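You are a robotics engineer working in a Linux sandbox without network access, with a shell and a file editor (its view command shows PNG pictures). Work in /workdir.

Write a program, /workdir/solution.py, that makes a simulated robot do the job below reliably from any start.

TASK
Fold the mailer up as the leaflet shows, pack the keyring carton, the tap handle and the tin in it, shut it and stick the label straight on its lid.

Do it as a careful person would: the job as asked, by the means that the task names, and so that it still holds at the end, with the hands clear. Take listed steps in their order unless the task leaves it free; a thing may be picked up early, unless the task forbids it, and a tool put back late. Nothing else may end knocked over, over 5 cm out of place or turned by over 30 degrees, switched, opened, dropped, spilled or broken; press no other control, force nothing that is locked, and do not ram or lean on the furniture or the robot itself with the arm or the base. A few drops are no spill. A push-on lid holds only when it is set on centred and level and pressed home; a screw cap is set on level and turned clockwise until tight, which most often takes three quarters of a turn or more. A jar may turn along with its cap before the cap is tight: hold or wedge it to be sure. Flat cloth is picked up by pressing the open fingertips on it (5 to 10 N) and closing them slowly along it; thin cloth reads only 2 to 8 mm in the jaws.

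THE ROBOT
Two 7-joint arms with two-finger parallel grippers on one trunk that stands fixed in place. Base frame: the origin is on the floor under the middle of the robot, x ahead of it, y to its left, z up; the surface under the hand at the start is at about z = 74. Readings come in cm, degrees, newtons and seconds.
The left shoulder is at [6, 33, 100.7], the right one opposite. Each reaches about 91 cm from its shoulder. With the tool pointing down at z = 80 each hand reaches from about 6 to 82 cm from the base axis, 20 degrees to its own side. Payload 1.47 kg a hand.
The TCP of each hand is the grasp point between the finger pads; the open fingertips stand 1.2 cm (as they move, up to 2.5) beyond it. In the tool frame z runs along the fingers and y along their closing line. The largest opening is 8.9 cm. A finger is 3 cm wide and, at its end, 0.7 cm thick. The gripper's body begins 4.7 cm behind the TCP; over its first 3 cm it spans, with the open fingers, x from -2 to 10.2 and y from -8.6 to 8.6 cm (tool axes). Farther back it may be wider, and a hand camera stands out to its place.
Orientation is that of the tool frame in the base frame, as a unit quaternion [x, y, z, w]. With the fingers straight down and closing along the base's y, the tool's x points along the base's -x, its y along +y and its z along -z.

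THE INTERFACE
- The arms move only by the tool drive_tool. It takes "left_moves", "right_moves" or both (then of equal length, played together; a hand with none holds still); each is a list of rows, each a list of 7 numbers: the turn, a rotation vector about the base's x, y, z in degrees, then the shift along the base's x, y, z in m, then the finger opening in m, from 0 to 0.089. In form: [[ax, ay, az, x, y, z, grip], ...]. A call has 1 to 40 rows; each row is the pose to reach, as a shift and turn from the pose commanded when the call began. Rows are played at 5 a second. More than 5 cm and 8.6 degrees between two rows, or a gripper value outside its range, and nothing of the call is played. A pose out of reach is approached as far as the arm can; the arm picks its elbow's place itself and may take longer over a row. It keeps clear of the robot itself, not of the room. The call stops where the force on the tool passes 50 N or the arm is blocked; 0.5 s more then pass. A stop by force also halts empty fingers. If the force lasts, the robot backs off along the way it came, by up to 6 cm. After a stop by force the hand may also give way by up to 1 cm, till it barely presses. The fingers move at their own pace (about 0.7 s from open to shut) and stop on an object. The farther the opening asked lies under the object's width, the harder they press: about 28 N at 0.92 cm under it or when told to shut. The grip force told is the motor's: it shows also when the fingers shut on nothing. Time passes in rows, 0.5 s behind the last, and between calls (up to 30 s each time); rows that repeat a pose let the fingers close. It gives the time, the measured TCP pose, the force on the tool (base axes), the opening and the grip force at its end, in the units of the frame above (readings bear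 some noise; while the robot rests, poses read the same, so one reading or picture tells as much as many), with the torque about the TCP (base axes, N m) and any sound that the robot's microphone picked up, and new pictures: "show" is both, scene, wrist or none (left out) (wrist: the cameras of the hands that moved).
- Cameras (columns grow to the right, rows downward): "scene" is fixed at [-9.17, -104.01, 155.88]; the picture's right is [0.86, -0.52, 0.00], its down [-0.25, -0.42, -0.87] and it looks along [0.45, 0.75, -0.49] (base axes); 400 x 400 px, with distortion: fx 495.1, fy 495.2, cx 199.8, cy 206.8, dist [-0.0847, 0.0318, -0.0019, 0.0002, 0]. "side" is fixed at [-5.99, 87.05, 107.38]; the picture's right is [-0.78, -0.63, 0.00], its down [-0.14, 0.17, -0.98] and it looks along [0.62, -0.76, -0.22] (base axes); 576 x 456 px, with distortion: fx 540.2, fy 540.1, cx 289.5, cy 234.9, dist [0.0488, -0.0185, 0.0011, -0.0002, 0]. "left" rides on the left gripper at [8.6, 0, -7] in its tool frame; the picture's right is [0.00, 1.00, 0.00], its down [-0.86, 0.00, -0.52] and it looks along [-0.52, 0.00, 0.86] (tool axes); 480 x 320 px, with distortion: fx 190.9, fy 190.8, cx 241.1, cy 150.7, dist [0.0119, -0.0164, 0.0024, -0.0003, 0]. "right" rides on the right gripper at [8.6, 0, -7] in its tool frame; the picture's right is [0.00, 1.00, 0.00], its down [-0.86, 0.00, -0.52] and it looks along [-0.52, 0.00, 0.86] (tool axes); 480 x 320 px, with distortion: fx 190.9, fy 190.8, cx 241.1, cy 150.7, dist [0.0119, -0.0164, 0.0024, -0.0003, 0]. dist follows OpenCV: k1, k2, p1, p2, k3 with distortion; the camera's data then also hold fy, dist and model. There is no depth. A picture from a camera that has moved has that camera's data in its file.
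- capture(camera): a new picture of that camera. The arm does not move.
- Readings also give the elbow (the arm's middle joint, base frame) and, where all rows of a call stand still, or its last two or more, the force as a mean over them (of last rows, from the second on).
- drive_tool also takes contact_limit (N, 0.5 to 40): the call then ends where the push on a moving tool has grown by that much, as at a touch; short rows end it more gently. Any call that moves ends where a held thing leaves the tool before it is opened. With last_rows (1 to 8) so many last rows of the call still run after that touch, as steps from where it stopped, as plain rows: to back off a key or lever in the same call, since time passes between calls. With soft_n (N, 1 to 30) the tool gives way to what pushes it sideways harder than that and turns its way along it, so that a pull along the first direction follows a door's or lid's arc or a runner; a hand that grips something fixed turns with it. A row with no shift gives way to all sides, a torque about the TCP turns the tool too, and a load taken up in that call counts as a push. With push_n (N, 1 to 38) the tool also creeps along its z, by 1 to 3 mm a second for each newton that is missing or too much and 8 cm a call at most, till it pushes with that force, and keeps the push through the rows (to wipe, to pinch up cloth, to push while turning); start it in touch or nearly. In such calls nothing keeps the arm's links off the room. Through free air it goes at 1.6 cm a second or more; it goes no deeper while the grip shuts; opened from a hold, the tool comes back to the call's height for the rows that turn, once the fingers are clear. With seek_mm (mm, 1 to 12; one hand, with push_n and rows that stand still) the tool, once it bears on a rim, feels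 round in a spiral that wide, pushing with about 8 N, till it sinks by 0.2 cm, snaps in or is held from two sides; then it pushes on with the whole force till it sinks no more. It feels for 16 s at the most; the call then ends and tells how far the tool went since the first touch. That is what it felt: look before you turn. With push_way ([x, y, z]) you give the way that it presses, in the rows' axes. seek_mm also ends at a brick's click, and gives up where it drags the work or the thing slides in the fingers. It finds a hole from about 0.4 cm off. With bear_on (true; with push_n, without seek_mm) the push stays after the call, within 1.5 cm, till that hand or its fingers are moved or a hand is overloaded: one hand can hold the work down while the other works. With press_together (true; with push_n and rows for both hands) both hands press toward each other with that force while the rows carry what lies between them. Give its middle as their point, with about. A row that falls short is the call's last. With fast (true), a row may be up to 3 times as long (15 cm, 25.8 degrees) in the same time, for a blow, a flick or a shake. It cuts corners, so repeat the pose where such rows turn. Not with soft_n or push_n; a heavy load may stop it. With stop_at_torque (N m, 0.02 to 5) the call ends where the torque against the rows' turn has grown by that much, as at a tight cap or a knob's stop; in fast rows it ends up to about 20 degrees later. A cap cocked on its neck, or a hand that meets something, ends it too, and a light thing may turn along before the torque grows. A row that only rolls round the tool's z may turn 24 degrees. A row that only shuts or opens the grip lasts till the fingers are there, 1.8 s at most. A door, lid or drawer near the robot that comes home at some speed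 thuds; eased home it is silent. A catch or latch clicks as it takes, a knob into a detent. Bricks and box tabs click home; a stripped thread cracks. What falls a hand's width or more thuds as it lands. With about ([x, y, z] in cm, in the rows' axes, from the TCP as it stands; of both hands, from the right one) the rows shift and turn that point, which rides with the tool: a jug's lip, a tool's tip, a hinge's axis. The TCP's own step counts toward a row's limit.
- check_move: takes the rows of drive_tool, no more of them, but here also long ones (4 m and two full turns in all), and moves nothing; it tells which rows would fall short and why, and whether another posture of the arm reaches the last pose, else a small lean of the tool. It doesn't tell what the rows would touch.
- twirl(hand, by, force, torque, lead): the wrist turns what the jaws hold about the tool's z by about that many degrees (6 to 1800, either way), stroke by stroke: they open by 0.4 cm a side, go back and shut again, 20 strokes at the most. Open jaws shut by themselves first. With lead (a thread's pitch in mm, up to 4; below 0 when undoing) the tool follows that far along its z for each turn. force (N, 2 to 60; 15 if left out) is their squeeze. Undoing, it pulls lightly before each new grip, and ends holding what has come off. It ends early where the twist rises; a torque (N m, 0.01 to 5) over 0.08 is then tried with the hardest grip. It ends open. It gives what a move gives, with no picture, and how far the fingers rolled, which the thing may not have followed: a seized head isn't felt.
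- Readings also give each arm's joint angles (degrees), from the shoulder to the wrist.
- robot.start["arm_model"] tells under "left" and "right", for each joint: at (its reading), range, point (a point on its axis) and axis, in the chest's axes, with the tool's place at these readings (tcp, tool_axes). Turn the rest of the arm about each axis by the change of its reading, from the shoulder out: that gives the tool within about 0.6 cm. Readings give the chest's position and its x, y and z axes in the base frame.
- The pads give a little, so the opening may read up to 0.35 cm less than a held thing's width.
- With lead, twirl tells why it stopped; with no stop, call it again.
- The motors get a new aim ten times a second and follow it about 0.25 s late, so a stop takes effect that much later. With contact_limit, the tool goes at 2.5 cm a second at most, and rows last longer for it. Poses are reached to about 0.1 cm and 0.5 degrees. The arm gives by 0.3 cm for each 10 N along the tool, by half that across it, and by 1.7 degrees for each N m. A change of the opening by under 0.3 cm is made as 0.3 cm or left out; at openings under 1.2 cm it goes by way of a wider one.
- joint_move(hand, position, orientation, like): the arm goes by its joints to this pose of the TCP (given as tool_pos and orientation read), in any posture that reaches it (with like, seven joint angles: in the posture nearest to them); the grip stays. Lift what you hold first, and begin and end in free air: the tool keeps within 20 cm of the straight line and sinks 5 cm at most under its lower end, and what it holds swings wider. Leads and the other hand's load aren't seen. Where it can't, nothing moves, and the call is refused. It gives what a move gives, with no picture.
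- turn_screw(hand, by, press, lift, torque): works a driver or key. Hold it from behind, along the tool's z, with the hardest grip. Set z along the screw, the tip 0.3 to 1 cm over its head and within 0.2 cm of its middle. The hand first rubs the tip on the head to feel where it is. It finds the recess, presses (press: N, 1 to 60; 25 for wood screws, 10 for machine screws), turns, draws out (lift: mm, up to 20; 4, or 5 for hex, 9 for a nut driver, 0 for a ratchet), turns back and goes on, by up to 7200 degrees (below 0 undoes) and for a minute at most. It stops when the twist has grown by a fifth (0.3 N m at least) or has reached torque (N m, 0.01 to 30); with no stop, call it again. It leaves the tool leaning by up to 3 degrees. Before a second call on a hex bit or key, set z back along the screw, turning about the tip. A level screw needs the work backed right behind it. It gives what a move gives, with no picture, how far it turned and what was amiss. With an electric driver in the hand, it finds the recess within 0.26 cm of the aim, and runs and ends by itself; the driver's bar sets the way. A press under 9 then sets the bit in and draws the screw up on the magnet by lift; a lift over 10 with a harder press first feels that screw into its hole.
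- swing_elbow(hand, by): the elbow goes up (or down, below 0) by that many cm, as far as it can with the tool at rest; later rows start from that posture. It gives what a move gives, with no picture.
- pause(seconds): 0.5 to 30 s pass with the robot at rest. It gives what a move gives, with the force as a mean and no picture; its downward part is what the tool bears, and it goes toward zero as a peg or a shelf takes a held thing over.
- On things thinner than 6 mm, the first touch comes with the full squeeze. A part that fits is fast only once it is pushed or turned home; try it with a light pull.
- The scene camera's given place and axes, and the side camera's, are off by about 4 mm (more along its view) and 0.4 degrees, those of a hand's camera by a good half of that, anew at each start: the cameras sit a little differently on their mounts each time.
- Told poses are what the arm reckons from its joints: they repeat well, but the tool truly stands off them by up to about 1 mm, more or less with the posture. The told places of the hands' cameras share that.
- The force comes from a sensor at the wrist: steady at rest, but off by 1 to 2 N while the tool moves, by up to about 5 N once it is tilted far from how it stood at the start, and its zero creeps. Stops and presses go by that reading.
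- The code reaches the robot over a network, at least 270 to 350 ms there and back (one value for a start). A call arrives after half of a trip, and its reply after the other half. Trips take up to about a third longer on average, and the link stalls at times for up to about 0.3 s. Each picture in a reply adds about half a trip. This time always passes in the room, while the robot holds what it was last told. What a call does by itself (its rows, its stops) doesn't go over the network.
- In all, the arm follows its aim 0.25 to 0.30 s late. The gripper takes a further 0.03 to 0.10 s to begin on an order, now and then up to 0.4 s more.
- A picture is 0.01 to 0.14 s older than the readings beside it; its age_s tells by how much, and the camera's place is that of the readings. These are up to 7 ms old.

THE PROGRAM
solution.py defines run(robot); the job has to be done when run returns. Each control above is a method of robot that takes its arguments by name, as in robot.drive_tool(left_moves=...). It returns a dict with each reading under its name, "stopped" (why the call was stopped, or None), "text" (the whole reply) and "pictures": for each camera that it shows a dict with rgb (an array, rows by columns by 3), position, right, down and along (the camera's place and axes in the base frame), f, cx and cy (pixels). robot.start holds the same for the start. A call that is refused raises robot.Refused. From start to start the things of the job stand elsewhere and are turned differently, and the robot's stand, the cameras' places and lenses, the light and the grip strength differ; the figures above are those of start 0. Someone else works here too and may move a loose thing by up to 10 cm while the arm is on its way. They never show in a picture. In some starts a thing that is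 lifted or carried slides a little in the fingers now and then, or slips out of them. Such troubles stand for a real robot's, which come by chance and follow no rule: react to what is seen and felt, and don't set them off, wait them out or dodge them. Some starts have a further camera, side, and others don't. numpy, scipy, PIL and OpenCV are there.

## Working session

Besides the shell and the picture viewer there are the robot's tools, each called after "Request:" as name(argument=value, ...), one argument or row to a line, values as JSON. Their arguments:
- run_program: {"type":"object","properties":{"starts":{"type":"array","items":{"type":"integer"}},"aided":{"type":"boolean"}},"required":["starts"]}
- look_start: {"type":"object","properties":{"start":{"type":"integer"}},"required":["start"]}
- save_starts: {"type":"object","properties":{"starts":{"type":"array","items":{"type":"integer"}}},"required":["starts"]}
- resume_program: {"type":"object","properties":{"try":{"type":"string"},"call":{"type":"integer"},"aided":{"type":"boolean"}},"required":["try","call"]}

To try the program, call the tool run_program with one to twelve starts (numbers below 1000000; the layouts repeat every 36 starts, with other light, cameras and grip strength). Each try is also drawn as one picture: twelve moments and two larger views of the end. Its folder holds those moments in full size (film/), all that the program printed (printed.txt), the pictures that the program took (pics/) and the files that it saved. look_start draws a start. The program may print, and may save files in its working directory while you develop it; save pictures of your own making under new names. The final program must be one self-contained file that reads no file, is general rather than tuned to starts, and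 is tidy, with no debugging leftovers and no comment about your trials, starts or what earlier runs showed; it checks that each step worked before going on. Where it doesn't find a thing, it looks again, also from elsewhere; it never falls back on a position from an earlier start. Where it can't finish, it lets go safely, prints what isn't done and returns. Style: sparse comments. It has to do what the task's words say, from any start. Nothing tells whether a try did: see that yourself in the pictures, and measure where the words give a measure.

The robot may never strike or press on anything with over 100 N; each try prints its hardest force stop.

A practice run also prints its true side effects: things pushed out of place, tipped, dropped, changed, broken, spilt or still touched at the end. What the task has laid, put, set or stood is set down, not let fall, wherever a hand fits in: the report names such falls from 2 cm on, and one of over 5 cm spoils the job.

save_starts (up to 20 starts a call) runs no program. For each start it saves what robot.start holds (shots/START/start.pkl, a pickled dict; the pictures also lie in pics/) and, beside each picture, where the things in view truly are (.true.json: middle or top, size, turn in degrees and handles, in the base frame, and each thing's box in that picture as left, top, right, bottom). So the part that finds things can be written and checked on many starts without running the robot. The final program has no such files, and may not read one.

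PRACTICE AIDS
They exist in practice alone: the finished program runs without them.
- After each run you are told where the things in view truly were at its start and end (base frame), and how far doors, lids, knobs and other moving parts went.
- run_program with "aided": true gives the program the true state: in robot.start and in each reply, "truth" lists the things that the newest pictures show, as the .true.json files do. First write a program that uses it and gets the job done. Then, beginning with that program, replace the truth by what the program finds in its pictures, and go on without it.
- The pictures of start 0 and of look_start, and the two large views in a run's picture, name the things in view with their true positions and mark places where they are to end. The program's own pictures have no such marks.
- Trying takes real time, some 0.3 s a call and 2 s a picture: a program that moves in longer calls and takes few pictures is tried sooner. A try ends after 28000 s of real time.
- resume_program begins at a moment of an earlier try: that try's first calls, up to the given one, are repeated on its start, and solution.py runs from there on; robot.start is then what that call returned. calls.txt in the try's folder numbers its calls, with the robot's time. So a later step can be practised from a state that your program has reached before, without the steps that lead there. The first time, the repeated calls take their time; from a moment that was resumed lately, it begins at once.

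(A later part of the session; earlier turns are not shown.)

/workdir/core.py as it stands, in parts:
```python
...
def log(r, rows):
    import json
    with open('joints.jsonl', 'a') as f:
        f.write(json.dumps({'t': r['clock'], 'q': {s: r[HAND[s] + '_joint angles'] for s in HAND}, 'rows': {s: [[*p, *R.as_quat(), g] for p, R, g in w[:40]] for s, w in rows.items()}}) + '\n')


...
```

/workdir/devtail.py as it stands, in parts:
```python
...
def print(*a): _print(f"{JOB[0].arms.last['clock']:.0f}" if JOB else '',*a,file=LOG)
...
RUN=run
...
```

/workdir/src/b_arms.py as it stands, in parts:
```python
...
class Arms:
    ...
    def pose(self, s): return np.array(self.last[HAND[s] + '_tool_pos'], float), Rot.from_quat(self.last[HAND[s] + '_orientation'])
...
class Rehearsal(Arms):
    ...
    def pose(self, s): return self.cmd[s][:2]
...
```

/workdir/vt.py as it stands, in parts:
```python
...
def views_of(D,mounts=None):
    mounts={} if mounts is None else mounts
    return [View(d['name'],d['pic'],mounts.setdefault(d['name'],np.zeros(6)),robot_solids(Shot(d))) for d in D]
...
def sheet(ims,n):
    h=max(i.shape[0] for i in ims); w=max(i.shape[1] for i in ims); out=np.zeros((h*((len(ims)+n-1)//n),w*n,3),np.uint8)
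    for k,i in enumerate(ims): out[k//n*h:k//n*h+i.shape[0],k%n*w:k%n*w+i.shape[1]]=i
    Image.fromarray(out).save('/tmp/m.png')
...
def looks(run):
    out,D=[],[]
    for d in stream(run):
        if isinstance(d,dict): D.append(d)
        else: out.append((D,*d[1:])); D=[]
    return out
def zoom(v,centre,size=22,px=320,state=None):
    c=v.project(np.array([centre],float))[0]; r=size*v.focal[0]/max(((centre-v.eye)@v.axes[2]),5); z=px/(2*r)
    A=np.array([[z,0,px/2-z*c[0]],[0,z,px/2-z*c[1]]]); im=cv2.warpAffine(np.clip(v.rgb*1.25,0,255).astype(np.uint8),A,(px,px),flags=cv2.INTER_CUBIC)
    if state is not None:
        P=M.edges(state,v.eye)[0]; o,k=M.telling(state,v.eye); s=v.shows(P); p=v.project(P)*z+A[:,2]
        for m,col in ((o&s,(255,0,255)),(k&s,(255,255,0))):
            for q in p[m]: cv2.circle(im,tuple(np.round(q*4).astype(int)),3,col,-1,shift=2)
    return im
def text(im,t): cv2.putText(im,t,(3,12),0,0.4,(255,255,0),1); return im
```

Request:
run_program(
  starts=[0,1,3,14,24],
  aided=true,
)

```text
start 0: the program ran to its end; ended at 426 s after 210 calls; force stops 2, the hardest at 50 N; side effects: none; picture: runs/049_start0/film.png
truly, at the start (base frame, cm): mailer middle [41.9, -0.4, 74.1], turned -100.0 degrees; keyring carton middle [64.9, 17.5, 74.8], turned 1.0 degrees; mailer inside top [42.3, -0.4, 74.3], turned -100.0 degrees; tap handle middle [52.5, 32.3, 74.9], turned 118.0 degrees; tin middle [35.6, 27.1, 74.9], turned 21.0 degrees; label middle [54.5, -34.6, 81.6], turned -61.0 degrees; mailer right outer wall middle [39.7, -12.9, 74.1], turned to -0.0 degrees (shut 90.0, open 0.0); mailer left inner wall middle [45.3, 19.5, 74.1], turned to -0.0 degrees (shut 90.0, open 0.0); mailer right front ear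 middle [31.7, -10.0, 74.1], turned to -0.0 degrees (shut 90.0, open 0.0); mailer right wall top middle [39.0, -16.6, 74.1], turned to -0.0 degrees (shut 90.0, open 0.0); mailer right inner wall middle [38.4, -20.2, 74.1], turned to -0.0 degrees (shut 90.0, open 0.0); mailer left wall top middle [44.7, 15.9, 74.1], turned to -0.0 degrees (shut 90.0, open 0.0); mailer right back ear middle [48.2, -12.9, 74.1], turned to 0.0 degrees (shut 90.0, open 0.0); mailer front wall middle [33.5, 1.1, 74.1], turned to 0.0 degrees (shut 90.0, open 0.0); mailer back wall middle [50.3, -1.8, 74.1], turned to -0.0 degrees (shut 90.0, open 0.0); mailer left outer wall middle [44.1, 12.2, 74.1], turned to -0.0 degrees (shut 90.0, open 0.0)
truly, at the end (base frame, cm): mailer middle [46.4, 9.1, 74.8], turned -88.0 degrees; keyring carton middle [67.2, 34.2, 74.8], turned 0.0 degrees; mailer inside top [46.8, 9.1, 74.9], turned -88.0 degrees; tap handle middle [53.3, 40.4, 74.9], turned 118.0 degrees; tin middle [35.6, 27.1, 74.9], turned 21.0 degrees; label middle [54.5, -34.6, 81.6], turned -61.0 degrees; mailer right front ear middle [39.2, -2.5, 77.5], turned to 0.0 degrees (shut 90.0, open 0.0); mailer left front ear middle [38.3, 20.0, 77.5], turned to 0.2 degrees (shut 90.0, open 0.0); mailer left inner wall middle [45.6, 29.2, 74.8], turned to -0.0 degrees (shut 90.0, open 0.0); mailer left wall top middle [45.7, 25.6, 74.8], turned to 0.2 degrees (shut 90.0, open 0.0); mailer right inner wall middle [47.2, -11.0, 74.8], turned to 0.2 degrees (shut 90.0, open 0.0); mailer right wall top middle [47.0, -7.4, 74.8], turned to -0.4 degrees (shut 90.0, open 0.0); mailer left outer wall middle [45.9, 21.8, 74.8], turned to 0.0 degrees (shut 90.0, open 0.0); mailer right outer wall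 middle [46.9, -3.6, 74.8], turned to -0.0 degrees (shut 90.0, open 0.0); mailer front wall middle [38.6, 8.8, 77.6], turned to 30.3 degrees (shut 90.0, open 0.0); mailer left back ear middle [54.3, 20.7, 74.3], turned to 0.3 degrees (shut 90.0, open 0.0)
truly, parts that move: mailer right outer wall turns from 90 (shut) to 0 (open) degrees: -0 at the start, -0 to -0 on the way, -0 at the end; mailer left inner wall turns from 90 (shut) to 0 (open) degrees: -0 at the start, -0 to 0.1 on the way, -0 at the end; mailer right front ear turns from 90 (shut) to 0 (open) degrees: -0 at the start, -0 to 0.1 on the way, 0 at the end; mailer right wall top turns from 90 (shut) to 0 (open) degrees: -0 at the start, -0.8 to 0.1 on the way, -0.4 at the end; mailer right inner wall turns from 90 (shut) to 0 (open) degrees: -0 at the start, -0 to 0.9 on the way, 0.2 at the end; mailer left wall top turns from 90 (shut) to 0 (open) degrees: -0 at the start, -0 to 0.3 on the way, 0.2 at the end; mailer right back ear turns from 90 (shut) to 0 (open) degrees: 0 at the start, 0 to 0.1 on the way, 0.1 at the end; mailer front wall turns from 90 (shut) to 0 (open) degrees: 0 at the start, 0 to 65.4 on the way, 30.3 at the end
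426 Stopped, because the crease back doesn't stay bent. Not done: folding the mailer, packing, shutting the lid, labelling.

start 1: the program ran to its end; ended at 1071 s after 625 calls; force stops 0; side effects: so box on the floor; so keyring on the floor; so label is still touched; picture: runs/049_start1/film.png
truly, at the start (base frame, cm): mailer middle [46.5, -10.5, 74.1], turned -90.0 degrees; keyring carton middle [53.1, 44.8, 74.8], turned -97.0 degrees; mailer inside top [46.9, -10.5, 74.3], turned -90.0 degrees; tap handle middle [60.2, 21.6, 74.9], turned -161.0 degrees; tin middle [42.0, 24.7, 74.9], turned -23.0 degrees; label middle [62.3, -32.5, 81.6], turned -116.0 degrees; mailer front wall middle [38.0, -10.6, 74.1], turned to 0.0 degrees (shut 90.0, open 0.0); mailer right outer wall middle [46.6, -23.2, 74.1], turned to -0.0 degrees (shut 90.0, open 0.0); mailer right front ear middle [38.2, -21.8, 74.1], turned to -0.0 degrees (shut 90.0, open 0.0); mailer back wall middle [55.1, -10.4, 74.1], turned to -0.0 degrees (shut 90.0, open 0.0); mailer right wall top middle [46.7, -27.0, 74.1], turned to -0.0 degrees (shut 90.0, open 0.0); mailer right back ear middle [55.0, -21.7, 74.1], turned to 0.0 degrees (shut 90.0, open 0.0); mailer left front ear middle [38.0, 0.7, 74.1], turned to -0.0 degrees (shut 90.0, open 0.0); mailer left outer wall middle [46.4, 2.3, 74.1], turned to -0.0 degrees (shut 90.0, open 0.0); mailer right inner wall middle [46.7, -30.6, 74.1], turned to -0.0 degrees (shut 90.0, open 0.0); mailer left back ear middle [54.8, 0.9, 74.1], turned to 0.0 degrees (shut 90.0, open 0.0)
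truly, at the end (base frame, cm): mailer middle [30.7, 7.8, 5.3], turned -133.0 degrees; mailer inside top [30.8, 7.7, 4.9], turned -133.0 degrees; tap handle middle [40.1, 0.2, 1.2], turned -158.0 degrees; tin middle [46.6, -0.6, 2.7], turned 52.0 degrees; label middle [17.8, -3.4, 92.6], turned -118.0 degrees
truly, parts that move: mailer front wall turns from 90 (shut) to 0 (open) degrees: 0 at the start, 0 to 131.8 on the way, 90.8 at the end; mailer right outer wall turns from 90 (shut) to 0 (open) degrees: -0 at the start, -0.4 to 90.4 on the way, 89.6 at the end; mailer right front ear turns from 90 (shut) to 0 (open) degrees: -0 at the start, -0 to 172 on the way, 89.5 at the end; mailer back wall turns from 90 (shut) to 0 (open) degrees: -0 at the start, -0 to 157.8 on the way, 90.3 at the end; mailer right wall top turns from 90 (shut) to 0 (open) degrees: -0 at the start, -1 to 98.4 on the way, 92.3 at the end; mailer right back ear turns from 90 (shut) to 0 (open) degrees: 0 at the start, -63 to 160 on the way, 89.4 at the end; mailer left front ear turns from 90 (shut) to 0 (open) degrees: -0 at the start, -0 to 168.4 on the way, 89.5 at the end; mailer left outer wall turns from 90 (shut) to 0 (open) degrees: -0 at the start, -0 to 90.4 on the way, 89.6 at the end
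1071 Stopped, because the right arm fell short. Not done: labelling.

start 3: the program ran to its end; ended at 419 s after 201 calls; force stops 0; side effects: none; picture: runs/049_start3/film.png
truly, at the start (base frame, cm): mailer middle [57.7, 13.0, 74.1], turned -64.0 degrees; keyring carton middle [60.6, 46.0, 74.8], turned 128.0 degrees; mailer inside top [58.0, 13.2, 74.3], turned -64.0 degrees; tap handle middle [77.8, 49.0, 74.9], turned -71.0 degrees; tin middle [83.6, 36.9, 74.9], turned -82.0 degrees; label middle [74.5, -15.8, 81.6], turned -63.0 degrees; mailer right front ear middle [55.1, -0.8, 74.1], turned to -0.0 degrees (shut 90.0, open 0.0); mailer front wall middle [50.0, 9.3, 74.1], turned to 0.0 degrees (shut 90.0, open 0.0); mailer right outer wall middle [63.3, 1.6, 74.1], turned to -0.0 degrees (shut 90.0, open 0.0); mailer right wall top middle [65.0, -1.8, 74.1], turned to -0.0 degrees (shut 90.0, open 0.0); mailer left inner wall middle [48.7, 31.1, 74.1], turned to -0.0 degrees (shut 90.0, open 0.0); mailer right inner wall middle [66.6, -5.0, 74.1], turned to -0.0 degrees (shut 90.0, open 0.0); mailer left wall top middle [50.4, 27.8, 74.1], turned to -0.0 degrees (shut 90.0, open 0.0); mailer left outer wall middle [52.0, 24.5, 74.1], turned to -0.0 degrees (shut 90.0, open 0.0); mailer left front ear middle [45.1, 19.4, 74.1], turned to -0.0 degrees (shut 90.0, open 0.0); mailer left back ear middle [60.2, 26.9, 74.1], turned to 0.0 degrees (shut 90.0, open 0.0)
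truly, at the end (base frame, cm): mailer middle [49.3, 3.5, 74.2], turned -88.0 degrees; keyring carton middle [60.6, 46.0, 74.8], turned 128.0 degrees; mailer inside top [49.7, 3.5, 74.3], turned -88.0 degrees; tap handle middle [64.0, 55.5, 74.9], turned -71.0 degrees; tin middle [66.9, 38.9, 74.9], turned -82.0 degrees; label middle [74.5, -15.8, 81.6], turned -63.0 degrees; mailer left front ear middle [41.0, 14.5, 75.9], turned to 0.4 degrees (shut 90.0, open 0.0); mailer right front ear middle [41.8, -8.0, 75.9], turned to 0.1 degrees (shut 90.0, open 0.0); mailer left inner wall middle [48.7, 23.6, 74.2], turned to -0.0 degrees (shut 90.0, open 0.0); mailer right inner wall middle [50.0, -16.6, 74.2], turned to 0.7 degrees (shut 90.0, open 0.0); mailer left wall top middle [48.8, 20.0, 74.2], turned to 0.0 degrees (shut 90.0, open 0.0); mailer right wall top middle [49.9, -13.0, 74.2], turned to -0.8 degrees (shut 90.0, open 0.0); mailer left outer wall middle [48.9, 16.2, 74.2], turned to 0.1 degrees (shut 90.0, open 0.0); mailer right outer wall middle [49.8, -9.3, 74.2], turned to 0.1 degrees (shut 90.0, open 0.0); mailer front wall middle [41.3, 3.2, 75.9], turned to 31.6 degrees (shut 90.0, open 0.0); mailer left back ear middle [57.4, 15.0, 74.2], turned to 0.2 degrees (shut 90.0, open 0.0)
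truly, parts that move: mailer right front ear turns from 90 (shut) to 0 (open) degrees: -0 at the start, -0 to 0.1 on the way, 0.1 at the end; mailer front wall turns from 90 (shut) to 0 (open) degrees: 0 at the start, 0 to 66.8 on the way, 31.6 at the end; mailer right outer wall turns from 90 (shut) to 0 (open) degrees: -0 at the start, -0.1 to 0.5 on the way, 0.1 at the end; mailer right wall top turns from 90 (shut) to 0 (open) degrees: -0 at the start, -0.9 to 0.4 on the way, -0.8 at the end; mailer left inner wall turns from 90 (shut) to 0 (open) degrees: -0 at the start, -0 to -0 on the way, -0 at the end; mailer right inner wall turns from 90 (shut) to 0 (open) degrees: -0 at the start, -0 to 1 on the way, 0.7 at the end; mailer left wall top turns from 90 (shut) to 0 (open) degrees: -0 at the start, -0 to 0.1 on the way, 0 at the end; mailer left outer wall turns from 90 (shut) to 0 (open) degrees: -0 at the start, -0 to 0.6 on the way, 0.1 at the end
419 Stopped, because the crease back doesn't stay bent. Not done: folding the mailer, packing, shutting the lid, labelling.

start 14: the program ran to its end; ended at 956 s after 552 calls; force stops 0; side effects: none; picture: runs/049_start14/film.png
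truly, at the start (base frame, cm): mailer middle [60.3, -15.7, 74.1], turned 41.0 degrees; keyring carton middle [77.4, 22.9, 74.8], turned 8.0 degrees; mailer inside top [60.0, -15.4, 74.3], turned 41.0 degrees; tap handle middle [72.6, 10.0, 74.9], turned -169.0 degrees; tin middle [57.0, 21.7, 74.9], turned -34.0 degrees; label middle [56.0, -44.5, 81.6], turned -90.0 degrees; mailer tuck flap middle [44.1, 3.3, 74.1], turned to -0.0 degrees (shut 90.0, open 0.0); mailer right lid wing middle [57.4, 4.1, 74.1], turned to 0.0 degrees (shut 90.0, open 0.0); mailer lid middle [49.3, -2.8, 74.1], turned to -0.0 degrees (shut 90.0, open 0.0); mailer left back ear middle [46.3, -16.6, 74.1], turned to 0.0 degrees (shut 90.0, open 0.0); mailer left wall top middle [47.8, -26.4, 74.1], turned to -0.0 degrees (shut 90.0, open 0.0); mailer left inner wall middle [45.0, -28.8, 74.1], turned to -0.0 degrees (shut 90.0, open 0.0); mailer left outer wall middle [50.6, -24.0, 74.1], turned to -0.0 degrees (shut 90.0, open 0.0); mailer left lid wing middle [41.2, -9.8, 74.1], turned to 0.0 degrees (shut 90.0, open 0.0); mailer right back ear middle [63.4, -2.0, 74.1], turned to 0.0 degrees (shut 90.0, open 0.0); mailer back wall middle [54.7, -9.2, 74.1], turned to -0.0 degrees (shut 90.0, open 0.0)
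truly, at the end (base frame, cm): mailer middle [46.6, -4.8, 74.1], turned -89.0 degrees; keyring carton middle [47.0, -5.1, 75.1], turned 1.0 degrees; mailer inside top [47.0, -4.8, 74.3], turned -89.0 degrees; tap handle middle [68.4, 20.4, 75.2], turned -171.0 degrees; tin middle [46.3, -4.8, 76.9], turned -34.0 degrees; label middle [56.0, -44.5, 81.6], turned -90.0 degrees; mailer left lid wing middle [51.4, 6.0, 85.9], turned to 0.5 degrees (shut 90.0, open 0.0); mailer right lid wing middle [51.8, -15.4, 85.9], turned to 1.0 degrees (shut 90.0, open 0.0); mailer left wall top middle [46.4, 4.2, 80.9], turned to 94.0 degrees (shut 90.0, open 0.0); mailer right wall top middle [46.8, -13.8, 80.9], turned to 94.0 degrees (shut 90.0, open 0.0); mailer tuck flap middle [51.6, -4.7, 94.0], turned to 0.1 degrees (shut 90.0, open 0.0); mailer left outer wall middle [46.4, 4.5, 77.6], turned to 89.6 degrees (shut 90.0, open 0.0); mailer right outer wall middle [46.8, -14.2, 77.6], turned to 89.6 degrees (shut 90.0, open 0.0); mailer left inner wall middle [46.4, 3.8, 77.6], turned to 85.4 degrees (shut 90.0, open 0.0); mailer right inner wall middle [46.8, -13.5, 77.6], turned to 85.3 degrees (shut 90.0, open 0.0); mailer lid middle [51.7, -4.7, 85.9], turned to 0.4 degrees (shut 90.0, open 0.0)
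truly, parts that move: mailer tuck flap turns from 90 (shut) to 0 (open) degrees: -0 at the start, -0 to 0.3 on the way, 0.1 at the end; mailer right lid wing turns from 90 (shut) to 0 (open) degrees: 0 at the start, 0 to 6.4 on the way, 1 at the end; mailer lid turns from 90 (shut) to 0 (open) degrees: -0 at the start, -0.1 to 11.1 on the way, 0.4 at the end; mailer left back ear turns from 90 (shut) to 0 (open) degrees: 0 at the start, -73.7 to 161.4 on the way, 89.5 at the end; mailer left wall top turns from 90 (shut) to 0 (open) degrees: -0 at the start, -1.1 to 98.9 on the way, 94 at the end; mailer left inner wall turns from 90 (shut) to 0 (open) degrees: -0 at the start, -0.1 to 109.1 on the way, 85.4 at the end; mailer left outer wall turns from 90 (shut) to 0 (open) degrees: -0 at the start, -1 to 90.4 on the way, 89.6 at the end; mailer left lid wing turns from 90 (shut) to 0 (open) degrees: 0 at the start, 0 to 0.6 on the way, 0.5 at the end
956 Stopped, because the tap handle couldn't be packed. Not done: packing, shutting the lid, labelling.

start 24: the program ran to its end; ended at 395 s after 197 calls; force stops 1, the hardest at 50 N; side effects: none; picture: runs/049_start24/film.png
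truly, at the start (base frame, cm): mailer middle [46.1, 0.5, 74.1], turned -88.0 degrees; keyring carton middle [74.3, 19.4, 74.8], turned -31.0 degrees; mailer inside top [46.5, 0.5, 74.3], turned -88.0 degrees; tap handle middle [49.0, 35.2, 74.9], turned 17.0 degrees; tin middle [56.3, 21.4, 74.9], turned 36.0 degrees; label middle [60.1, -34.8, 81.6], turned -126.0 degrees; mailer right wall top middle [46.7, -16.0, 74.1], turned to -0.0 degrees (shut 90.0, open 0.0); mailer right inner wall middle [46.9, -19.6, 74.1], turned to -0.0 degrees (shut 90.0, open 0.0); mailer right outer wall middle [46.6, -12.2, 74.1], turned to -0.0 degrees (shut 90.0, open 0.0); mailer right front ear middle [38.1, -11.1, 74.1], turned to -0.0 degrees (shut 90.0, open 0.0); mailer right back ear middle [54.9, -10.4, 74.1], turned to 0.0 degrees (shut 90.0, open 0.0); mailer left inner wall middle [45.3, 20.6, 74.1], turned to -0.0 degrees (shut 90.0, open 0.0); mailer left wall top middle [45.4, 17.0, 74.1], turned to -0.0 degrees (shut 90.0, open 0.0); mailer left outer wall middle [45.6, 13.2, 74.1], turned to -0.0 degrees (shut 90.0, open 0.0); mailer left front ear middle [37.2, 11.4, 74.1], turned to -0.0 degrees (shut 90.0, open 0.0); mailer front wall middle [37.6, 0.2, 74.1], turned to -0.0 degrees (shut 90.0, open 0.0)
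truly, at the end (base frame, cm): mailer middle [45.6, 1.2, 74.1], turned -88.0 degrees; keyring carton middle [67.4, 23.7, 74.8], turned -31.0 degrees; mailer inside top [46.0, 1.3, 74.3], turned -88.0 degrees; tap handle middle [49.0, 35.2, 74.9], turned 17.0 degrees; tin middle [56.6, 28.5, 74.9], turned 36.0 degrees; label middle [60.1, -34.8, 81.6], turned -126.0 degrees; mailer right lid wing middle [50.4, -9.3, 85.9], turned to 0.8 degrees (shut 90.0, open 0.0); mailer left lid wing middle [49.8, 12.1, 85.9], turned to 1.1 degrees (shut 90.0, open 0.0); mailer tuck flap middle [49.7, 1.4, 93.9], turned to 0.0 degrees (shut 90.0, open 0.0); mailer right inner wall middle [46.2, -18.9, 74.2], turned to 0.4 degrees (shut 90.0, open 0.0); mailer left inner wall middle [45.1, 21.4, 74.2], turned to 0.6 degrees (shut 90.0, open 0.0); mailer right wall top middle [46.1, -15.2, 74.2], turned to -0.4 degrees (shut 90.0, open 0.0); mailer right back ear middle [48.6, -7.7, 77.3], turned to 89.5 degrees (shut 90.0, open 0.0); mailer left wall top middle [45.2, 17.7, 74.2], turned to -0.7 degrees (shut 90.0, open 0.0); mailer left back ear middle [48.1, 10.3, 77.3], turned to 89.8 degrees (shut 90.0, open 0.0); mailer left front ear middle [36.9, 12.3, 74.2], turned to 0.7 degrees (shut 90.0, open 0.0)
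truly, parts that move: mailer right wall top turns from 90 (shut) to 0 (open) degrees: -0 at the start, -0.9 to -0 on the way, -0.4 at the end; mailer right inner wall turns from 90 (shut) to 0 (open) degrees: -0 at the start, -0 to 1.1 on the way, 0.4 at the end; mailer right outer wall turns from 90 (shut) to 0 (open) degrees: -0 at the start, -0.2 to 0.1 on the way, 0.1 at the end; mailer right front ear turns from 90 (shut) to 0 (open) degrees: -0 at the start, -0 to 1.4 on the way, 1.1 at the end; mailer right back ear turns from 90 (shut) to 0 (open) degrees: 0 at the start, -70.3 to 163.4 on the way, 89.5 at the end; mailer left inner wall turns from 90 (shut) to 0 (open) degrees: -0 at the start, -0 to 1.1 on the way, 0.6 at the end; mailer left wall top turns from 90 (shut) to 0 (open) degrees: -0 at the start, -0.9 to 1 on the way, -0.7 at the end; mailer left outer wall turns from 90 (shut) to 0 (open) degrees: -0 at the start, -0 to 0.4 on the way, 0.1 at the end
395 Stopped, because the crease front doesn't stay bent. Not done: folding the mailer, packing, shutting the lid, labelling.
```

```bash
cd /workdir; cat > lg.sh <<'E'
#!/bin/bash
# lg.sh RUN START [from to]: log without the item lines and joint moves
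grep -v "find_item\|fit_item\|joint_move \(left\|right\) $" runs/$1_start$2/log.txt | awk -v a=${3:-0} -v b=${4:-99999} '($1+0>=a && $1+0<=b)' | sed 's/; the commanded pose.*//; s/(the readings are.*//; s/\[\] //g; s/ \[\]//g' | cut -c1-${W:-260}
E
chmod +x lg.sh; for s in 0 3 24; do echo == $s; ./lg.sh 049 $s; done
```

```text
== 0
11 BLANK [41.7, -0.3, 350.1] err [-0.2, 0.1, 0.0]
11   label 1.39 @54.0,-34.4,30 off -0.5,0.2,1
11   label 0.69 @55.6,-31.2,12 off 1.1,3.4,-17
11 GOAL [45.0, 9.0, 0.0] 1 edge 26.0
11 DRAG tap handle [53.5, 40.5]
31   slide L 0,0,0 -1,0,6 -1,0,7 1,0,0
35 DRAG keyring carton [67.0, 34.5]
52   slide L 0,0,0 -1,0,4 -3,1,8 0,0,0
76   slide L 0,0,0 -1,1,6 -3,2,9
76   slide R 0,0,0
76   STOP stopped in row 2 (right hand): the force on the tool passed its limit at 50 N 
78 Trouble: stopped in row 2 (right hand): the force on the tool passed its limit at 50 N 
80   slide R -1,-1,4g1.0
89 BLANK [41.6, -0.0, 349.2] err [-0.2, -0.1, 0.3]
104   slide L 0,0,0
104   STOP stopped in row 2 (left hand): the force on the tool passed its limit at 50 N 
105 Trouble: stopped in row 2 (left hand): the force on the tool passed its limit at 50 N 
107   slide L 0,0,0
114 BLANK [41.6, 0.0, 349.2] err [-0.2, -0.0, 0.3]
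134   slide L 0,0,0 -1,0,6 -2,1,8
140   slide R 0,0,0 -2,-2,7 -2,-2,7
141   slide L 0,0,0
143   slide R 0,0,0
150 BLANK [44.9, 7.7, 355.5] err [-0.2, -0.0, 0.5]
170   slide L 0,0,0 -1,1,7 -1,1,7
175   slide R 0,0,0 -1,-2,5 -2,-3,8
176   slide L 0,0,0
178   slide R 0,0,0
185 BLANK [45.1, 8.8, -1.4] err [-0.3, -0.1, -0.4]
191 BLANK [45.2, 8.8, -1.4] err [-0.1, -0.0, 0.2]
206   hold_base R 0,0,0 -3,-3,12 -6,-7,24
229   lift_front L 0,0,0 -3,0,8 -9,0,8 -5,1,1 -4,0,-2 -5,1,-1 -4,1,1 0,0,0
233 LOOK @45.8,9.0,-2 FW=31
267   lift_back L 0,0,0 -2,1,4 6,1,3 6,2,0 4,2,-1 7,2,-1 1,0,-1 0,0,0
270 LOOK @45.6,9.1,-1 BW=26
289   hold_side R -1,-1,1 -3,0,14 -6,-2,22g7.5
312   fold_back L 0,0,0 0,0,0 0,0,0
316 LOOK @46.2,9.1,1 BW=3 LBE=-29? RBE=0
348   fold_back L 0,0,0 0,0,0 0,0,0
352 LOOK @46.2,9.1,1 BW=3 LBE=-29? RBE=0
381   fold_back L 0,0,0 0,0,0 0,0,0
385 LOOK @46.3,9.1,1 BW=3 LBE=-29? RBE=0
413   fold_back L 0,0,0 0,0,0 0,0,0
416 LOOK @46.3,9.1,1 BW=3 LBE=-29? RBE=0
426 Stopped, because the crease back doesn't stay bent. Not done: folding the mailer, packing, shutting the lid, labelling.
== 3
16 BLANK [57.7, 13.1, 26.2] err [0.0, 0.1, 0.2]
16   label 0.68 @74.3,-16.0,24 off -0.2,-0.2,-3
16   label 1.05 @74.8,-16.0,30 off 0.2,-0.2,3
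16 GOAL [48.0, 3.0, 0.0] 1 edge 40.75
16 DRAG tap handle [64.0, 55.5]
41   slide L 0,0,-1 1,-1,4 -2,0,8 0,0,0
44 DRAG tin [67.0, 39.0]
63   slide L -1,0,0 0,0,3 0,1,7 1,0,0
92   slide L 0,0,0 -2,1,6 -2,2,9
99   slide R 0,-1,0 -1,0,4 -4,-1,8
100   slide L 0,0,0
102   slide R 0,0,0
110 BLANK [50.8, 4.1, 10.0] err [0.1, -0.1, 0.1]
129   slide L 0,0,0 -1,1,7 -1,1,7
135   slide R 0,0,0 -1,0,4 -3,-1,8
136   slide L 0,0,0
137   slide R 0,0,0
145 BLANK [49.1, 3.1, 3.9] err [0.0, -0.1, -0.1]
165   slide L 0,0,0 -2,1,7 -3,1,7
170   slide R 0,0,0 -2,0,4 -5,-2,11
172   slide L 0,0,0
173   slide R 0,0,0
181 BLANK [48.4, 3.1, 1.5] err [0.0, -0.1, 0.2]
188 BLANK [48.5, 3.0, 1.4] err [0.1, -0.2, 0.2]
200   hold_base R 0,0,0 -2,-3,12 -7,-6,27
219   lift_front L 0,0,0 0,0,0 -8,1,1 -8,0,0 -4,-3,-2 -5,-2,-1 -3,1,-1 0,0,0
222 LOOK @49.1,3.4,2 FW=32
222   STOP stopped in row 4 (right hand): the held thing left the tool
241   hold_base R 0,0,0 -3,-2,10 -7,-6,27
246   SHORT left hand out of reach, approached as far as the arm can: row 17 (row 17: joint 5, 7 at its end (1 is at the shoulder); short by 0.3 cm and 6.0 degree {'left': [-18.3, 8.8, 38.6, 93.3, 175.4, -79.4, 175.3]}
250 Trouble: the left arm fell short
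265 LOOK @49.0,3.5,2 BW=35?
277   hold_side R 0,0,0 -3,0,14 -6,-1,23
309   fold_back L 0,0,0 0,0,0 0,0,0
312 LOOK @49.2,3.5,2 BW=-0 LBE=-29? RBE=0
340   fold_back L 0,0,0 0,0,0 0,-1,0
343 LOOK @49.2,3.5,2 BW=-0 LBE=-29? RBE=0
373   fold_back L 0,0,0 0,0,0 0,0,0
376 LOOK @49.3,3.5,2 BW=-0 LBE=-29? RBE=0
406   fold_back L 0,0,0 0,0,0 0,0,0
409 LOOK @49.3,3.5,2 BW=-0 LBE=-29? RBE=0
419 Stopped, because the crease back doesn't stay bent. Not done: folding the mailer, packing, shutting the lid, labelling.
== 24
12 BLANK [45.9, 0.5, 2.2] err [-0.1, 0.0, 0.1]
12   label 1.39 @60.2,-34.4,-36 off 0.1,0.4,0
12   label 0.49 @40.5,-29.6,0 off -19.6,5.2,36
12 GOAL [45.0, 1.5, 0.0] 1 edge 35.75
12 DRAG tin [56.5, 28.5]
34   slide L 0,0,0 -2,0,7 -2,0,8 0,0,0
38 DRAG keyring carton [67.0, 24.0]
55   slide L -1,0,0 -1,0,4 -2,0,8 0,0,-1
78   slide L 0,0,0 -1,1,7 -2,1,9
83   slide R 0,0,0 -2,-1,6 -3,-2,8
84   slide L 0,0,0
85   slide R 0,0,0
93 BLANK [45.4, 1.2, 1.1] err [-0.2, 0.1, -0.1]
99 BLANK [45.5, 1.2, 1.1] err [-0.1, 0.0, -0.1]
107   hold_base R 0,0,0
107   STOP stopped in row 2 (right hand): the force on the tool passed its limit at 50 N 
108 Trouble: stopped in row 2 (right hand): the force on the tool passed its limit at 50 N 
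109   hold_base R 0,0,0
113 LOOK @45.6,1.2,1 FW=29?
124   hold_base R 0,0,0 -3,-4,16 -3,-5,24
153   lift_back L 0,0,0 -3,1,6 6,1,2 7,2,0 4,3,0 5,2,0 1,1,0 -1,0,0
157 LOOK @45.6,1.3,1 FW=0 BW=26
177   hold_side R 0,0,0 0,1,15 -3,-1,27g7.3
201   fold_back L 1,0,0 3,-1,25 0,0,0
204 LOOK @45.5,1.3,2 BW=96 LBE=-29? RBE=-38
224   fold_back_ear L 0,0,0 -1,0,1 0,0,-1
230 LOOK @45.5,1.3,2 BW=79 LBE=90?
250   hold_side L 0,0,-1 -1,0,17 -2,1,25
265   fold_back_ear R 0,0,0 -1,-1,0 0,0,0
272 LOOK @45.7,1.3,2 BW=75 RBE=90?
289   square_back R 2,-1,1 0,0,0
292 LOOK @45.5,1.3,2 BW=93
314   fold_front R 0,0,0 0,0,0
317 LOOK @45.6,1.2,2 FW=0
336   fold_front R 0,0,0 0,0,0
339 LOOK @45.6,1.2,2 FW=0
359   fold_front R 0,0,0 0,0,0
362 LOOK @45.6,1.2,2 FW=0
381   fold_front R 0,0,0 0,0,0
384 LOOK @45.6,1.2,2 FW=0
395 Stopped, because the crease front doesn't stay bent. Not done: folding the mailer, packing, shutting the lid, labelling.
```

```bash
cd /workdir; ls runs/049_start0/film; cat > ta.py <<'E'
from vt import *
L=looks('049_start0'); ims=[]
for k in (1,2):
    D,before,exp,st,known,used=L[k]
    D={d['name']:d for d in D}
    print({n:(t.get('now'),t.get('tilt')) for d in D.values() for n,t in d['truth'].items() if n in('mailer','mailer back wall','mailer lid')})
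    for n in D:
        v=views_of([D[n]])[0]; ims.append(text(zoom(v,np.r_[st[:2]+[5,0],77],24,330),f'{k} {n}'))
sheet(ims,4)
E
python3 ta.py;  for s in 14; do echo == $s; ./lg.sh 049 $s; done
```

```text
00_0s.png
01_20s.png
02_44s.png
03_68s.png
04_92s.png
05_118s.png
06_159s.png
07_200s.png
08_248s.png
09_307s.png
10_376s.png
11_426s.png
{'mailer': (None, 0), 'mailer back wall': (26.0, None), 'mailer lid': (0.7, None)}
{'mailer': (None, 0), 'mailer back wall': (3.0, None)}
== 14
11 BLANK [60.3, -15.8, 130.8] err [-0.0, -0.1, -0.2]
11   label 1.06 @55.8,-44.0,0 off -0.2,0.5,0
11   label 0.17 @48.1,8.0,-60 off -7.9,52.5,-60
11 GOAL [45.0, -4.5, 0.0] -1 edge 35.75
11 DRAG keyring carton [67.0, 25.5]
35   slide L 0,0,0 1,1,3 1,2,7 0,1,0
38 DRAG tap handle [68.5, 19.5]
56   slide L 0,0,0 0,0,3 2,2,8 0,0,-1
84   slide L 0,0,0 1,-1,5 3,-1,9
92   slide R 0,0,0 1,2,5 2,3,8
93   slide L 0,0,0
94   slide R 0,-1,0
105 BLANK [58.3, -14.5, 104.9] err [0.1, -0.2, -0.1]
128   slide L 0,0,0 1,0,5 2,1,8
136   slide R 0,0,0 -1,2,6 -2,4,9
137   slide L 0,0,0
139   slide R 0,0,0
146 BLANK [55.0, -12.6, 78.4] err [0.1, -0.2, 0.4]
167   slide L 0,0,0 1,2,7 0,2,7
175   slide R 0,0,0 -2,2,7 -2,2,7
176   slide L 0,0,0
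177   slide R 0,0,0
184 BLANK [51.2, -9.8, 49.6] err [0.1, -0.2, 0.6]
209   slide L 0,0,0 0,2,6 0,4,9
216   slide R 0,0,0 -3,0,9 -4,0,8
217   slide L 0,0,0
219   slide R 0,0,0
226 BLANK [48.5, -7.4, 26.8] err [0.1, -0.2, -0.2]
249   slide L 0,0,0 0,2,8 0,2,8
255   slide R 0,0,0 -2,0,9 -3,0,8
256   slide L 0,0,0
258   slide R 0,0,0
265 BLANK [46.3, -5.6, 9.6] err [0.1, -0.3, 0.6]
286   slide L 0,0,0 0,1,8 0,1,8
291   slide R 0,0,0 -2,-2,8 -2,-2,8
292   slide L 0,0,0
294   slide R 0,0,0
301 BLANK [45.3, -4.9, 3.5] err [0.0, -0.2, 0.5]
308 BLANK [45.3, -4.9, 3.5] err [0.1, -0.2, 0.1]
322   hold_base L 0,0,0 0,1,12 -2,5,22
341   lift_front R 0,0,0 0,0,0 -9,-1,2 -8,1,-1 -4,3,-2 -6,1,-1 -3,-2,0 0,0,0
345 LOOK @45.8,-4.9,2 FW=32
379   lift_back R 0,0,0 -2,-1,5 6,-1,2 5,-2,0 3,-3,0 5,-3,0 2,0,1 0,0,0
383 LOOK @45.6,-5.0,2 BW=26
383   STOP stopped in row 4 (left hand): the held thing left the tool
404   hold_side L 0,0,0 0,-2,11g6.7 -3,1,26
428   fold_back R 1,0,1 1,-1,18 0,0,0
431 LOOK @46.0,-4.7,1 BW=97 LBE=-40 RBE=-29?
449   fold_back_ear R 0,-1,1 0,-1,0 0,-1,0
451 LOOK @46.0,-4.7,1 BW=78 RBE=90?
472   hold_side R 0,0,0 -2,-1,17 -3,-2,24
491   fold_back_ear L 0,0,0 -1,1,0 0,0,0
498 LOOK @46.1,-4.7,2 BW=73 LBE=90?
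514   square_back L 2,1,1 0,0,0
517 LOOK @46.0,-4.6,2 BW=93
537   fold_front L -1,-1,2 0,0,0
540 LOOK @46.4,-4.6,1 FW=72
559   hold_front R 0,0,0g0.3 -2,-2,13g0.3
575   fold_front_ear L 0,0,0 [FW90] [FW90] 1,0,0 [FW89 LFE169] [FW89 LFE169] 0,0,0 [FW90 LFE95] [FW90 LFE95]
578 LOOK @46.5,-4.8,1 FW=89 LFE=95
627   raise_side L -1,0,0 -1,1,7 0,5,4 1,4,0 1,5,0 0,4,0 1,2,0 [LOW20 LWT19 LIW14] [LOW20 LWT19 LIW14] 0,2,1 [LOW19 LWT27 LIW14] [LOW19 LWT27 LIW13] 0,1,0 [LOW54 LWT31 LIW8] [LOW54 LWT31 LIW8] 0,1,1 [LOW90 LWT35 LIW10] [LOW90 LWT35 LIW10] 0,-1,2 [LOW90 LWT82 L
644   close_side L 0,0,1 [LOW86 LWT81 LIW8] [LOW86 LWT81 LIW8] 0,2,3 [LOW90 LWT99 LIW44] [LOW90 LWT99 LIW44] -1,2,4g1.0 [LOW90 LWT71 LIW109 LFE90] [LOW90 LWT71 LIW109 LFE90] 0,0,0 [LOW90 LWT78 LIW102 LFE90] [LOW90 LWT78 LIW102 LFE90]
649   seat_side L -5,7,22* [LOW90 LWT94 LIW85 LFE91] [LOW90 LWT94 LIW85 LFE91] 0,1,0 [LOW90 LWT94 LIW85 LFE90] [LOW90 LWT94 LIW85 LFE90]
651 LOOK @46.4,-4.8,1 FW=90 BW=90 LOW=90? LWT=90? LIW=85 LFE=90 LBE=90?
670   hold_front L 0,1,0g0.3 -2,4,12g0.3
684   fold_front_ear R 0,0,0 2,-1,0 [RFE172] [RFE172] -1,0,0 [RFE96] [RFE96]
688 LOOK @46.6,-4.9,1 RFE=96
734   raise_side R 0,1,0 -1,1,7 0,-7,7 1,-5,0 0,-5,0 1,-3,0 0,-3,0 [RWT20 RIW14] [RWT20 RIW14] 0,-3,0 [ROW20 RWT27 RIW14] [ROW20 RWT26 RIW13] 0,-2,0 [ROW54 RWT30 RIW8] [ROW54 RWT29 RIW8] 0,-2,1 [ROW90 RWT35 RIW10] [ROW90 RWT35 RIW10] 0,0,1 [ROW90 RWT84 RIW10] 
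750   close_side R 0,0,0 [ROW85 RWT83 RIW8] [ROW85 RWT82 RIW8] 0,-1,2 [ROW90 RWT99 RIW46] [ROW90 RWT99 RIW46] 0,0,4g1.0 [ROW90 RWT71 RIW109 RFE90] [ROW90 RWT71 RIW109 RFE90] 0,0,0 [ROW90 RWT78 RIW102 RFE90] [ROW90 RWT78 RIW101 RFE90]
755   seat_side R -8,-7,29* [ROW90 RWT94 RIW85 RFE91] [ROW90 RWT94 RIW85 RFE91] 0,0,0 [ROW90 RWT94 RIW85 RFE90] [ROW90 RWT94 RIW85 RFE90]
758 LOOK @46.5,-4.8,1 FW=90 BW=90 ROW=90? RWT=90? RIW=85 RFE=90 RBE=90?
785   pick_up L 0,0,-1 1,0,2 0,0,0g4.9 0,0,0g4.9
790   bring L 1,0,-1g4.9
800   stow L 1,1,0g4.9 1,0,-1g4.9 1,0,0g4.9 1,0,0 1,0,-1
803 LOOK @46.6,-4.8,1
822   pick_up L 1,0,-1 1,0,0 0,1,2g5.4 1,1,0g5.4
827   bring L 1,0,0g5.4
836   stow L 1,1,-1g5.4 1,1,0g5.4 1,0,0g5.4 1,0,0 1,1,0
840 LOOK @46.6,-4.8,1
855 Trouble: the tap handle is not between the fingers
857   pick_up L 1,1,0 1,0,0 1,1,0
877 Trouble: the tap handle is not between the fingers
879   pick_up L 1,0,0 1,0,0 1,0,0
900 Trouble: the tap handle is not between the fingers
902   pick_up L 1,1,0 1,0,0 1,0,0
922 Trouble: the tap handle is not between the fingers
923   pick_up L 1,0,0 1,0,0 1,1,0
946 Trouble: the tap handle is not between the fingers
948   pick_up L 1,0,0 1,0,0 1,0,0
956 Stopped, because the tap handle couldn't be packed. Not done: packing, shutting the lid, labelling.
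```

View /tmp/m.png

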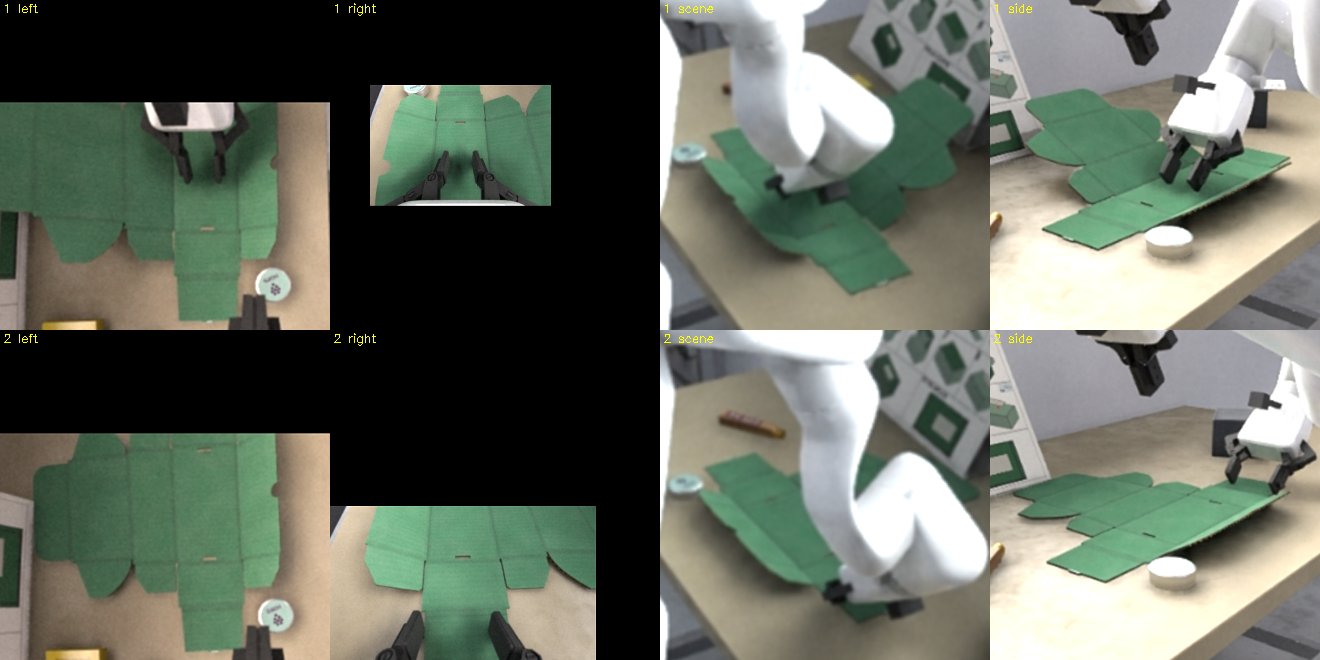

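```bash
cd /workdir; awk '$2>=268 && $2<=317' runs/049_start0/calls.txt | tr '\n' ';'; python3 - <<'E'
from PIL import Image
fs=['runs/049_start0/film/09_307s.png']
import glob
fs+=sorted(glob.glob('runs/049_start1/film/*'))[-3:]
M=Image.new('RGB',(1600,400))
for k,f in enumerate(fs):
    i=Image.open(f).convert('RGB'); print(i.size,f)
    if k==0: i=i.crop((70,150,270,350))
    M.paste(i.resize((400,400),Image.LANCZOS),(400*k,0))
M.save('/tmp/m.png')
E
W=200 ./lg.sh 049 1 | grep -v "slide\|raise_side\|close_side\|fold_front_ear"; grep "tap handle" runs/049_start14/log.txt | tail -12 | cut -c1-100
```

```text
144 270.3 s drive_tool;145 270.6 s capture;146 271.1 s capture;147 271.6 s capture;148 272.1 s capture;149 275.0 s drive_tool;150 277.1 s drive_tool;151 278.9 s drive_tool;152 280.3 s drive_tool;153 281.9 s drive_tool;154 283.8 s drive_tool;155 285.0 s drive_tool;156 286.2 s drive_tool;157 289.2 s drive_tool;158 291.8 s drive_tool;159 297.8 s drive_tool;160 306.7 s drive_tool;161 308.1 s drive_tool;162 311.1 s drive_tool;163 312.5 s drive_tool;164 316.0 s drive_tool;165 316.3 s capture;166 316.8 s capture;(640, 400) runs/049_start0/film/09_307s.png
(640, 400) runs/049_start1/film/09_880s.png
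(640, 400) runs/049_start1/film/10_978s.png
(640, 400) runs/049_start1/film/11_1071s.png
11 BLANK [46.4, -10.4, 0.7] err [-0.1, 0.1, 0.7]
11   label 1.24 @62.0,-32.4,-24 off -0.3,0.1,2
11   label 0.82 @62.4,-32.4,0 off 0.1,0.1,26
11 GOAL [41.0, -4.5, -5.0] 1 edge 30.75
11 DRAG tin [41.5, 30.0]
70 BLANK [42.8, -5.8, -1.7] err [-0.1, 0.1, 0.3]
109 BLANK [41.6, -4.9, 356.3] err [-0.1, 0.1, 0.3]
115 BLANK [41.6, -4.9, 356.3] err [-0.1, 0.1, -0.0]
129   hold_base R 0,0,-1 -1,-3,14 -2,-6,24
150   lift_front L 0,0,0 0,0,0 -9,0,1 -8,-1,-1 -6,-3,-2 -8,-1,-1 -3,0,-1 0,0,1
154 LOOK @42.0,-4.8,357 FW=33
188   lift_back L 0,0,0 -2,1,4 6,1,2 5,2,0 4,3,0 5,2,0 1,1,1 0,-1,0
191 LOOK @42.0,-4.8,357 BW=26
213   hold_side R -1,0,0 -1,-1,17 -2,-2,27
244   fold_back L 0,0,2 1,1,23 0,0,1
247 LOOK @42.1,-4.7,357 BW=94 LBE=-29? RBE=-32
265   fold_back_ear L 0,0,0 -1,0,0 0,0,0
273 LOOK @42.3,-4.7,357 BW=77 LBE=90?
291   hold_side L 0,0,1 -3,1,19 -3,1,24
309   fold_back_ear R 1,0,0 -2,-1,2 0,-1,0
316 LOOK @42.5,-4.7,357 BW=73 RBE=90?
332   square_back R 3,-1,0 0,0,0
336 LOOK @42.3,-4.7,357 BW=92
355   fold_front R -1,0,3 1,0,0
358 LOOK @42.6,-4.7,358 FW=71
377   hold_front L -1,1,3g0.3 -3,3,16g0.3
395 LOOK @42.8,-4.7,358 FW=90 RFE=95
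461   seat_side R -11,-7,33* [ROW90 RWT94 RIW85 RFE91] [ROW90 RWT94 RIW85 RFE91] 0,0,0 [ROW90 RWT94 RIW85 RFE90] [ROW90 RWT94 RIW85 RFE90]
464 LOOK @42.8,-4.7,358 FW=90 BW=88 ROW=90? RWT=90? RIW=85 RFE=90 RBE=90?
482   hold_front R -1,0,0g0.3 -3,-2,14g0.3
500 LOOK @42.9,-6.1,358 LFE=93 RWT=94
513 Trouble: the front wall is not between the fingers
514   hold_front R -3,-1,12g2.8
520 LOOK @42.1,-6.0,357 FW=90? BW=90? LOW=90? LWT=90? LIW=90? LFE=93 LBE=86
528 Trouble: the front wall is not between the fingers
529   hold_front R -4,2,9g3.2
534 LOOK @41.1,-5.8,356 FW=90? BW=90? LOW=90? LWT=90? LIW=90? LFE=93 LBE=86
542 Trouble: the front wall is not between the fingers
543   hold_front R -3,-2,10g2.8
549 LOOK @40.3,-5.7,355 FW=90? BW=90? LOW=90? LWT=90? LIW=0 LFE=92 LBE=86
560   hold_front R -2,0,9g0.3 -5,-3,24g0.3
624   seat_side L -6,6,29* [LWT94 LIW85] [LWT94 LIW85] 0,0,1 [LWT94 LIW85] [LWT94 LIW85]
627 LOOK @40.5,-5.8,354 FW=90 BW=90 LOW=90? LWT=90? LIW=85 LFE=90 LBE=90?
658   pick_up L 0,0,1 0,0,0 0,0,1g4.9 0,0,0g4.9
662   bring L 0,0,0g4.9
673   stow L 0,0,0g4.9 0,0,0g4.9 0,0,1g4.9 0,0,1 0,0,1
676 LOOK @40.5,-5.9,355 LWT=94
698   pick_up L 0,0,1 0,0,1 0,0,2g5.3 0,0,0g5.3
703   bring L -1,0,1g5.3
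712   stow L 0,0,0g5.3 0,0,0g5.3 0,0,1g5.3 0,0,1 0,0,1
716 LOOK @40.5,-5.9,355
737   pick_up L 0,0,1 0,0,1 0,0,1g2.5 0,0,0g2.5
742   bring L 0,0,0g2.5
750   stow L 0,0,0g2.5 0,0,0g2.5 0,0,2g2.5 0,0,1 0,0,1
752 LOOK @40.5,-5.9,355
766   hold_wall R -1,-1,1g1.0 -2,-3,11g1.0
786   fold_wing L 0,0,1 -1,0,1 -1,0,1
793 LOOK @40.6,-5.7,355 LLW=96?
813   hold_wall L 0,0,1g1.0 -3,3,11g1.0
830   fold_wing R 0,0,0 -3,-2,2 -2,-1,1
839 LOOK @40.8,-5.9,355 LLW=92 RLW=96?
863   fold_flap R -2,-1,1 -1,-1,8 -3,-1,2
868 LOOK @40.8,-5.9,355 TF=44
878 LOOK @40.8,-5.9,355 RLW=92
892   back_up L 0,0,0
907   tuck_flap R -1,0,1 0,0,0 0,-4,10
911   catch_lid L 3,1,-1 4,1,-2
914   leave_flap R 0,0,0
917   press_lid L 0,0,1 0,0,1
927 LOOK @32.2,-5.5,358 L=-1 TF=64
927 LOOK @32.2,-5.5,358
942   back_up L 0,0,1
956   tuck_flap R 0,0,0 0,0,0 -1,0,4
962   catch_lid L 4,2,-2 0,0,1*
966   leave_flap R 0,0,0
968   press_lid L 0,0,1 0,0,1
977 LOOK @29.9,5.0,322 tilt 108 L=91? TF=90?
982   label 1.36 @62.0,-32.4,-24 off -0.3,0.1,2
982   label @62.1,-32.4,-26 off -0.2,0.1,0 1.00
982 GRASP (30, 0)
1015   peel_label R -2,-3,2 -2,-4,5 -1,-2,2 -1,-2,1
1022   lay_label R -1,-3,2 -2,-3,2
1027   pin_label L -1,0,0 -1,0,1
1032   leave_label R -2,-3,2 -2,-3,2
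1032   SHORT right hand out of reach, approached as far as the arm can: row 2 (row 2: the arm would meet the robot's body; short by 4.0 cm and 0.0 degrees) {'right': [-13.6, -6.9, 140.2, 146.5, 122.6,
1034   joint_move refused it found no way there; nothing moved
1034   SHORT right hand out of reach, approached as far as the arm can: row 1 (row 1: the arm would meet the robot's body; short by 4.0 cm and 0.0 degrees) {'right': [-13.5, -7.0, 140.2, 146.5, 122.6,
1035   joint_move refused it found no way there; nothing moved
1035   SHORT right hand out of reach, approached as far as the arm can: row 1 (row 1: the arm would meet the robot's body; short by 4.0 cm and 0.0 degrees) {'right': [-13.5, -7.0, 140.2, 146.5, 122.6,
1037   joint_move refused it found no way there; nothing moved
1037   SHORT right hand out of reach, approached as far as the arm can: row 1 (row 1: the arm would meet the robot's body; short by 4.0 cm and 0.0 degrees) {'right': [-13.5, -7.0, 140.2, 146.5, 122.6,
1038   joint_move refused it found no way there; nothing moved
1050 LOOK @30.7,7.8,317 tilt 90
1050   label @30.0,6.8,318 off 13.0,13.0,-17 0.06
1054   joint_move refused it found no way there; nothing moved
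1056   joint_move refused it found no way there; nothing moved
1057   joint_move refused it found no way there; nothing moved
1058   joint_move refused it found no way there; nothing moved
1058   SHORT right hand out of reach, approached as far as the arm can: row 7 (row 7: joint 6, 7 at its end (1 is at the shoulder); short by 3.3 cm and 3.0 degrees {'right': [-48.3, 68.8, 127.3, 118.3
1064   joint_move refused it found no way there; nothing moved
1065   joint_move refused it found no way there; nothing moved
1067   joint_move refused it found no way there; nothing moved
1068   joint_move refused it found no way there; nothing moved
1071 Stopped, because the right arm fell short. Not done: labelling.
866   fit_item tap handle @68.5,20.3,-174 off 0.1,0.0,-3 0.60
877 Trouble: the tap handle is not between the fingers
888   find_item tap handle 0.83 @68.4,20.1,189 off 0.0,-0.2,0
888   fit_item tap handle @68.5,20.4,-174 off 0.1,0.1,-3 0.58
900 Trouble: the tap handle is not between the fingers
910   find_item tap handle 0.82 @68.4,20.1,189 off 0.0,-0.3,0
910   fit_item tap handle @68.4,20.4,-174 off 0.0,0.0,-3 0.62
922 Trouble: the tap handle is not between the fingers
932   find_item tap handle 0.83 @68.4,20.1,189 off 0.0,-0.2,0
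932   fit_item tap handle @68.4,20.5,-174 off 0.0,0.1,-3 0.60
946 Trouble: the tap handle is not between the fingers
956 Stopped, because the tap handle couldn't be packed. Not done: packing, shutting the lid, labelli
```

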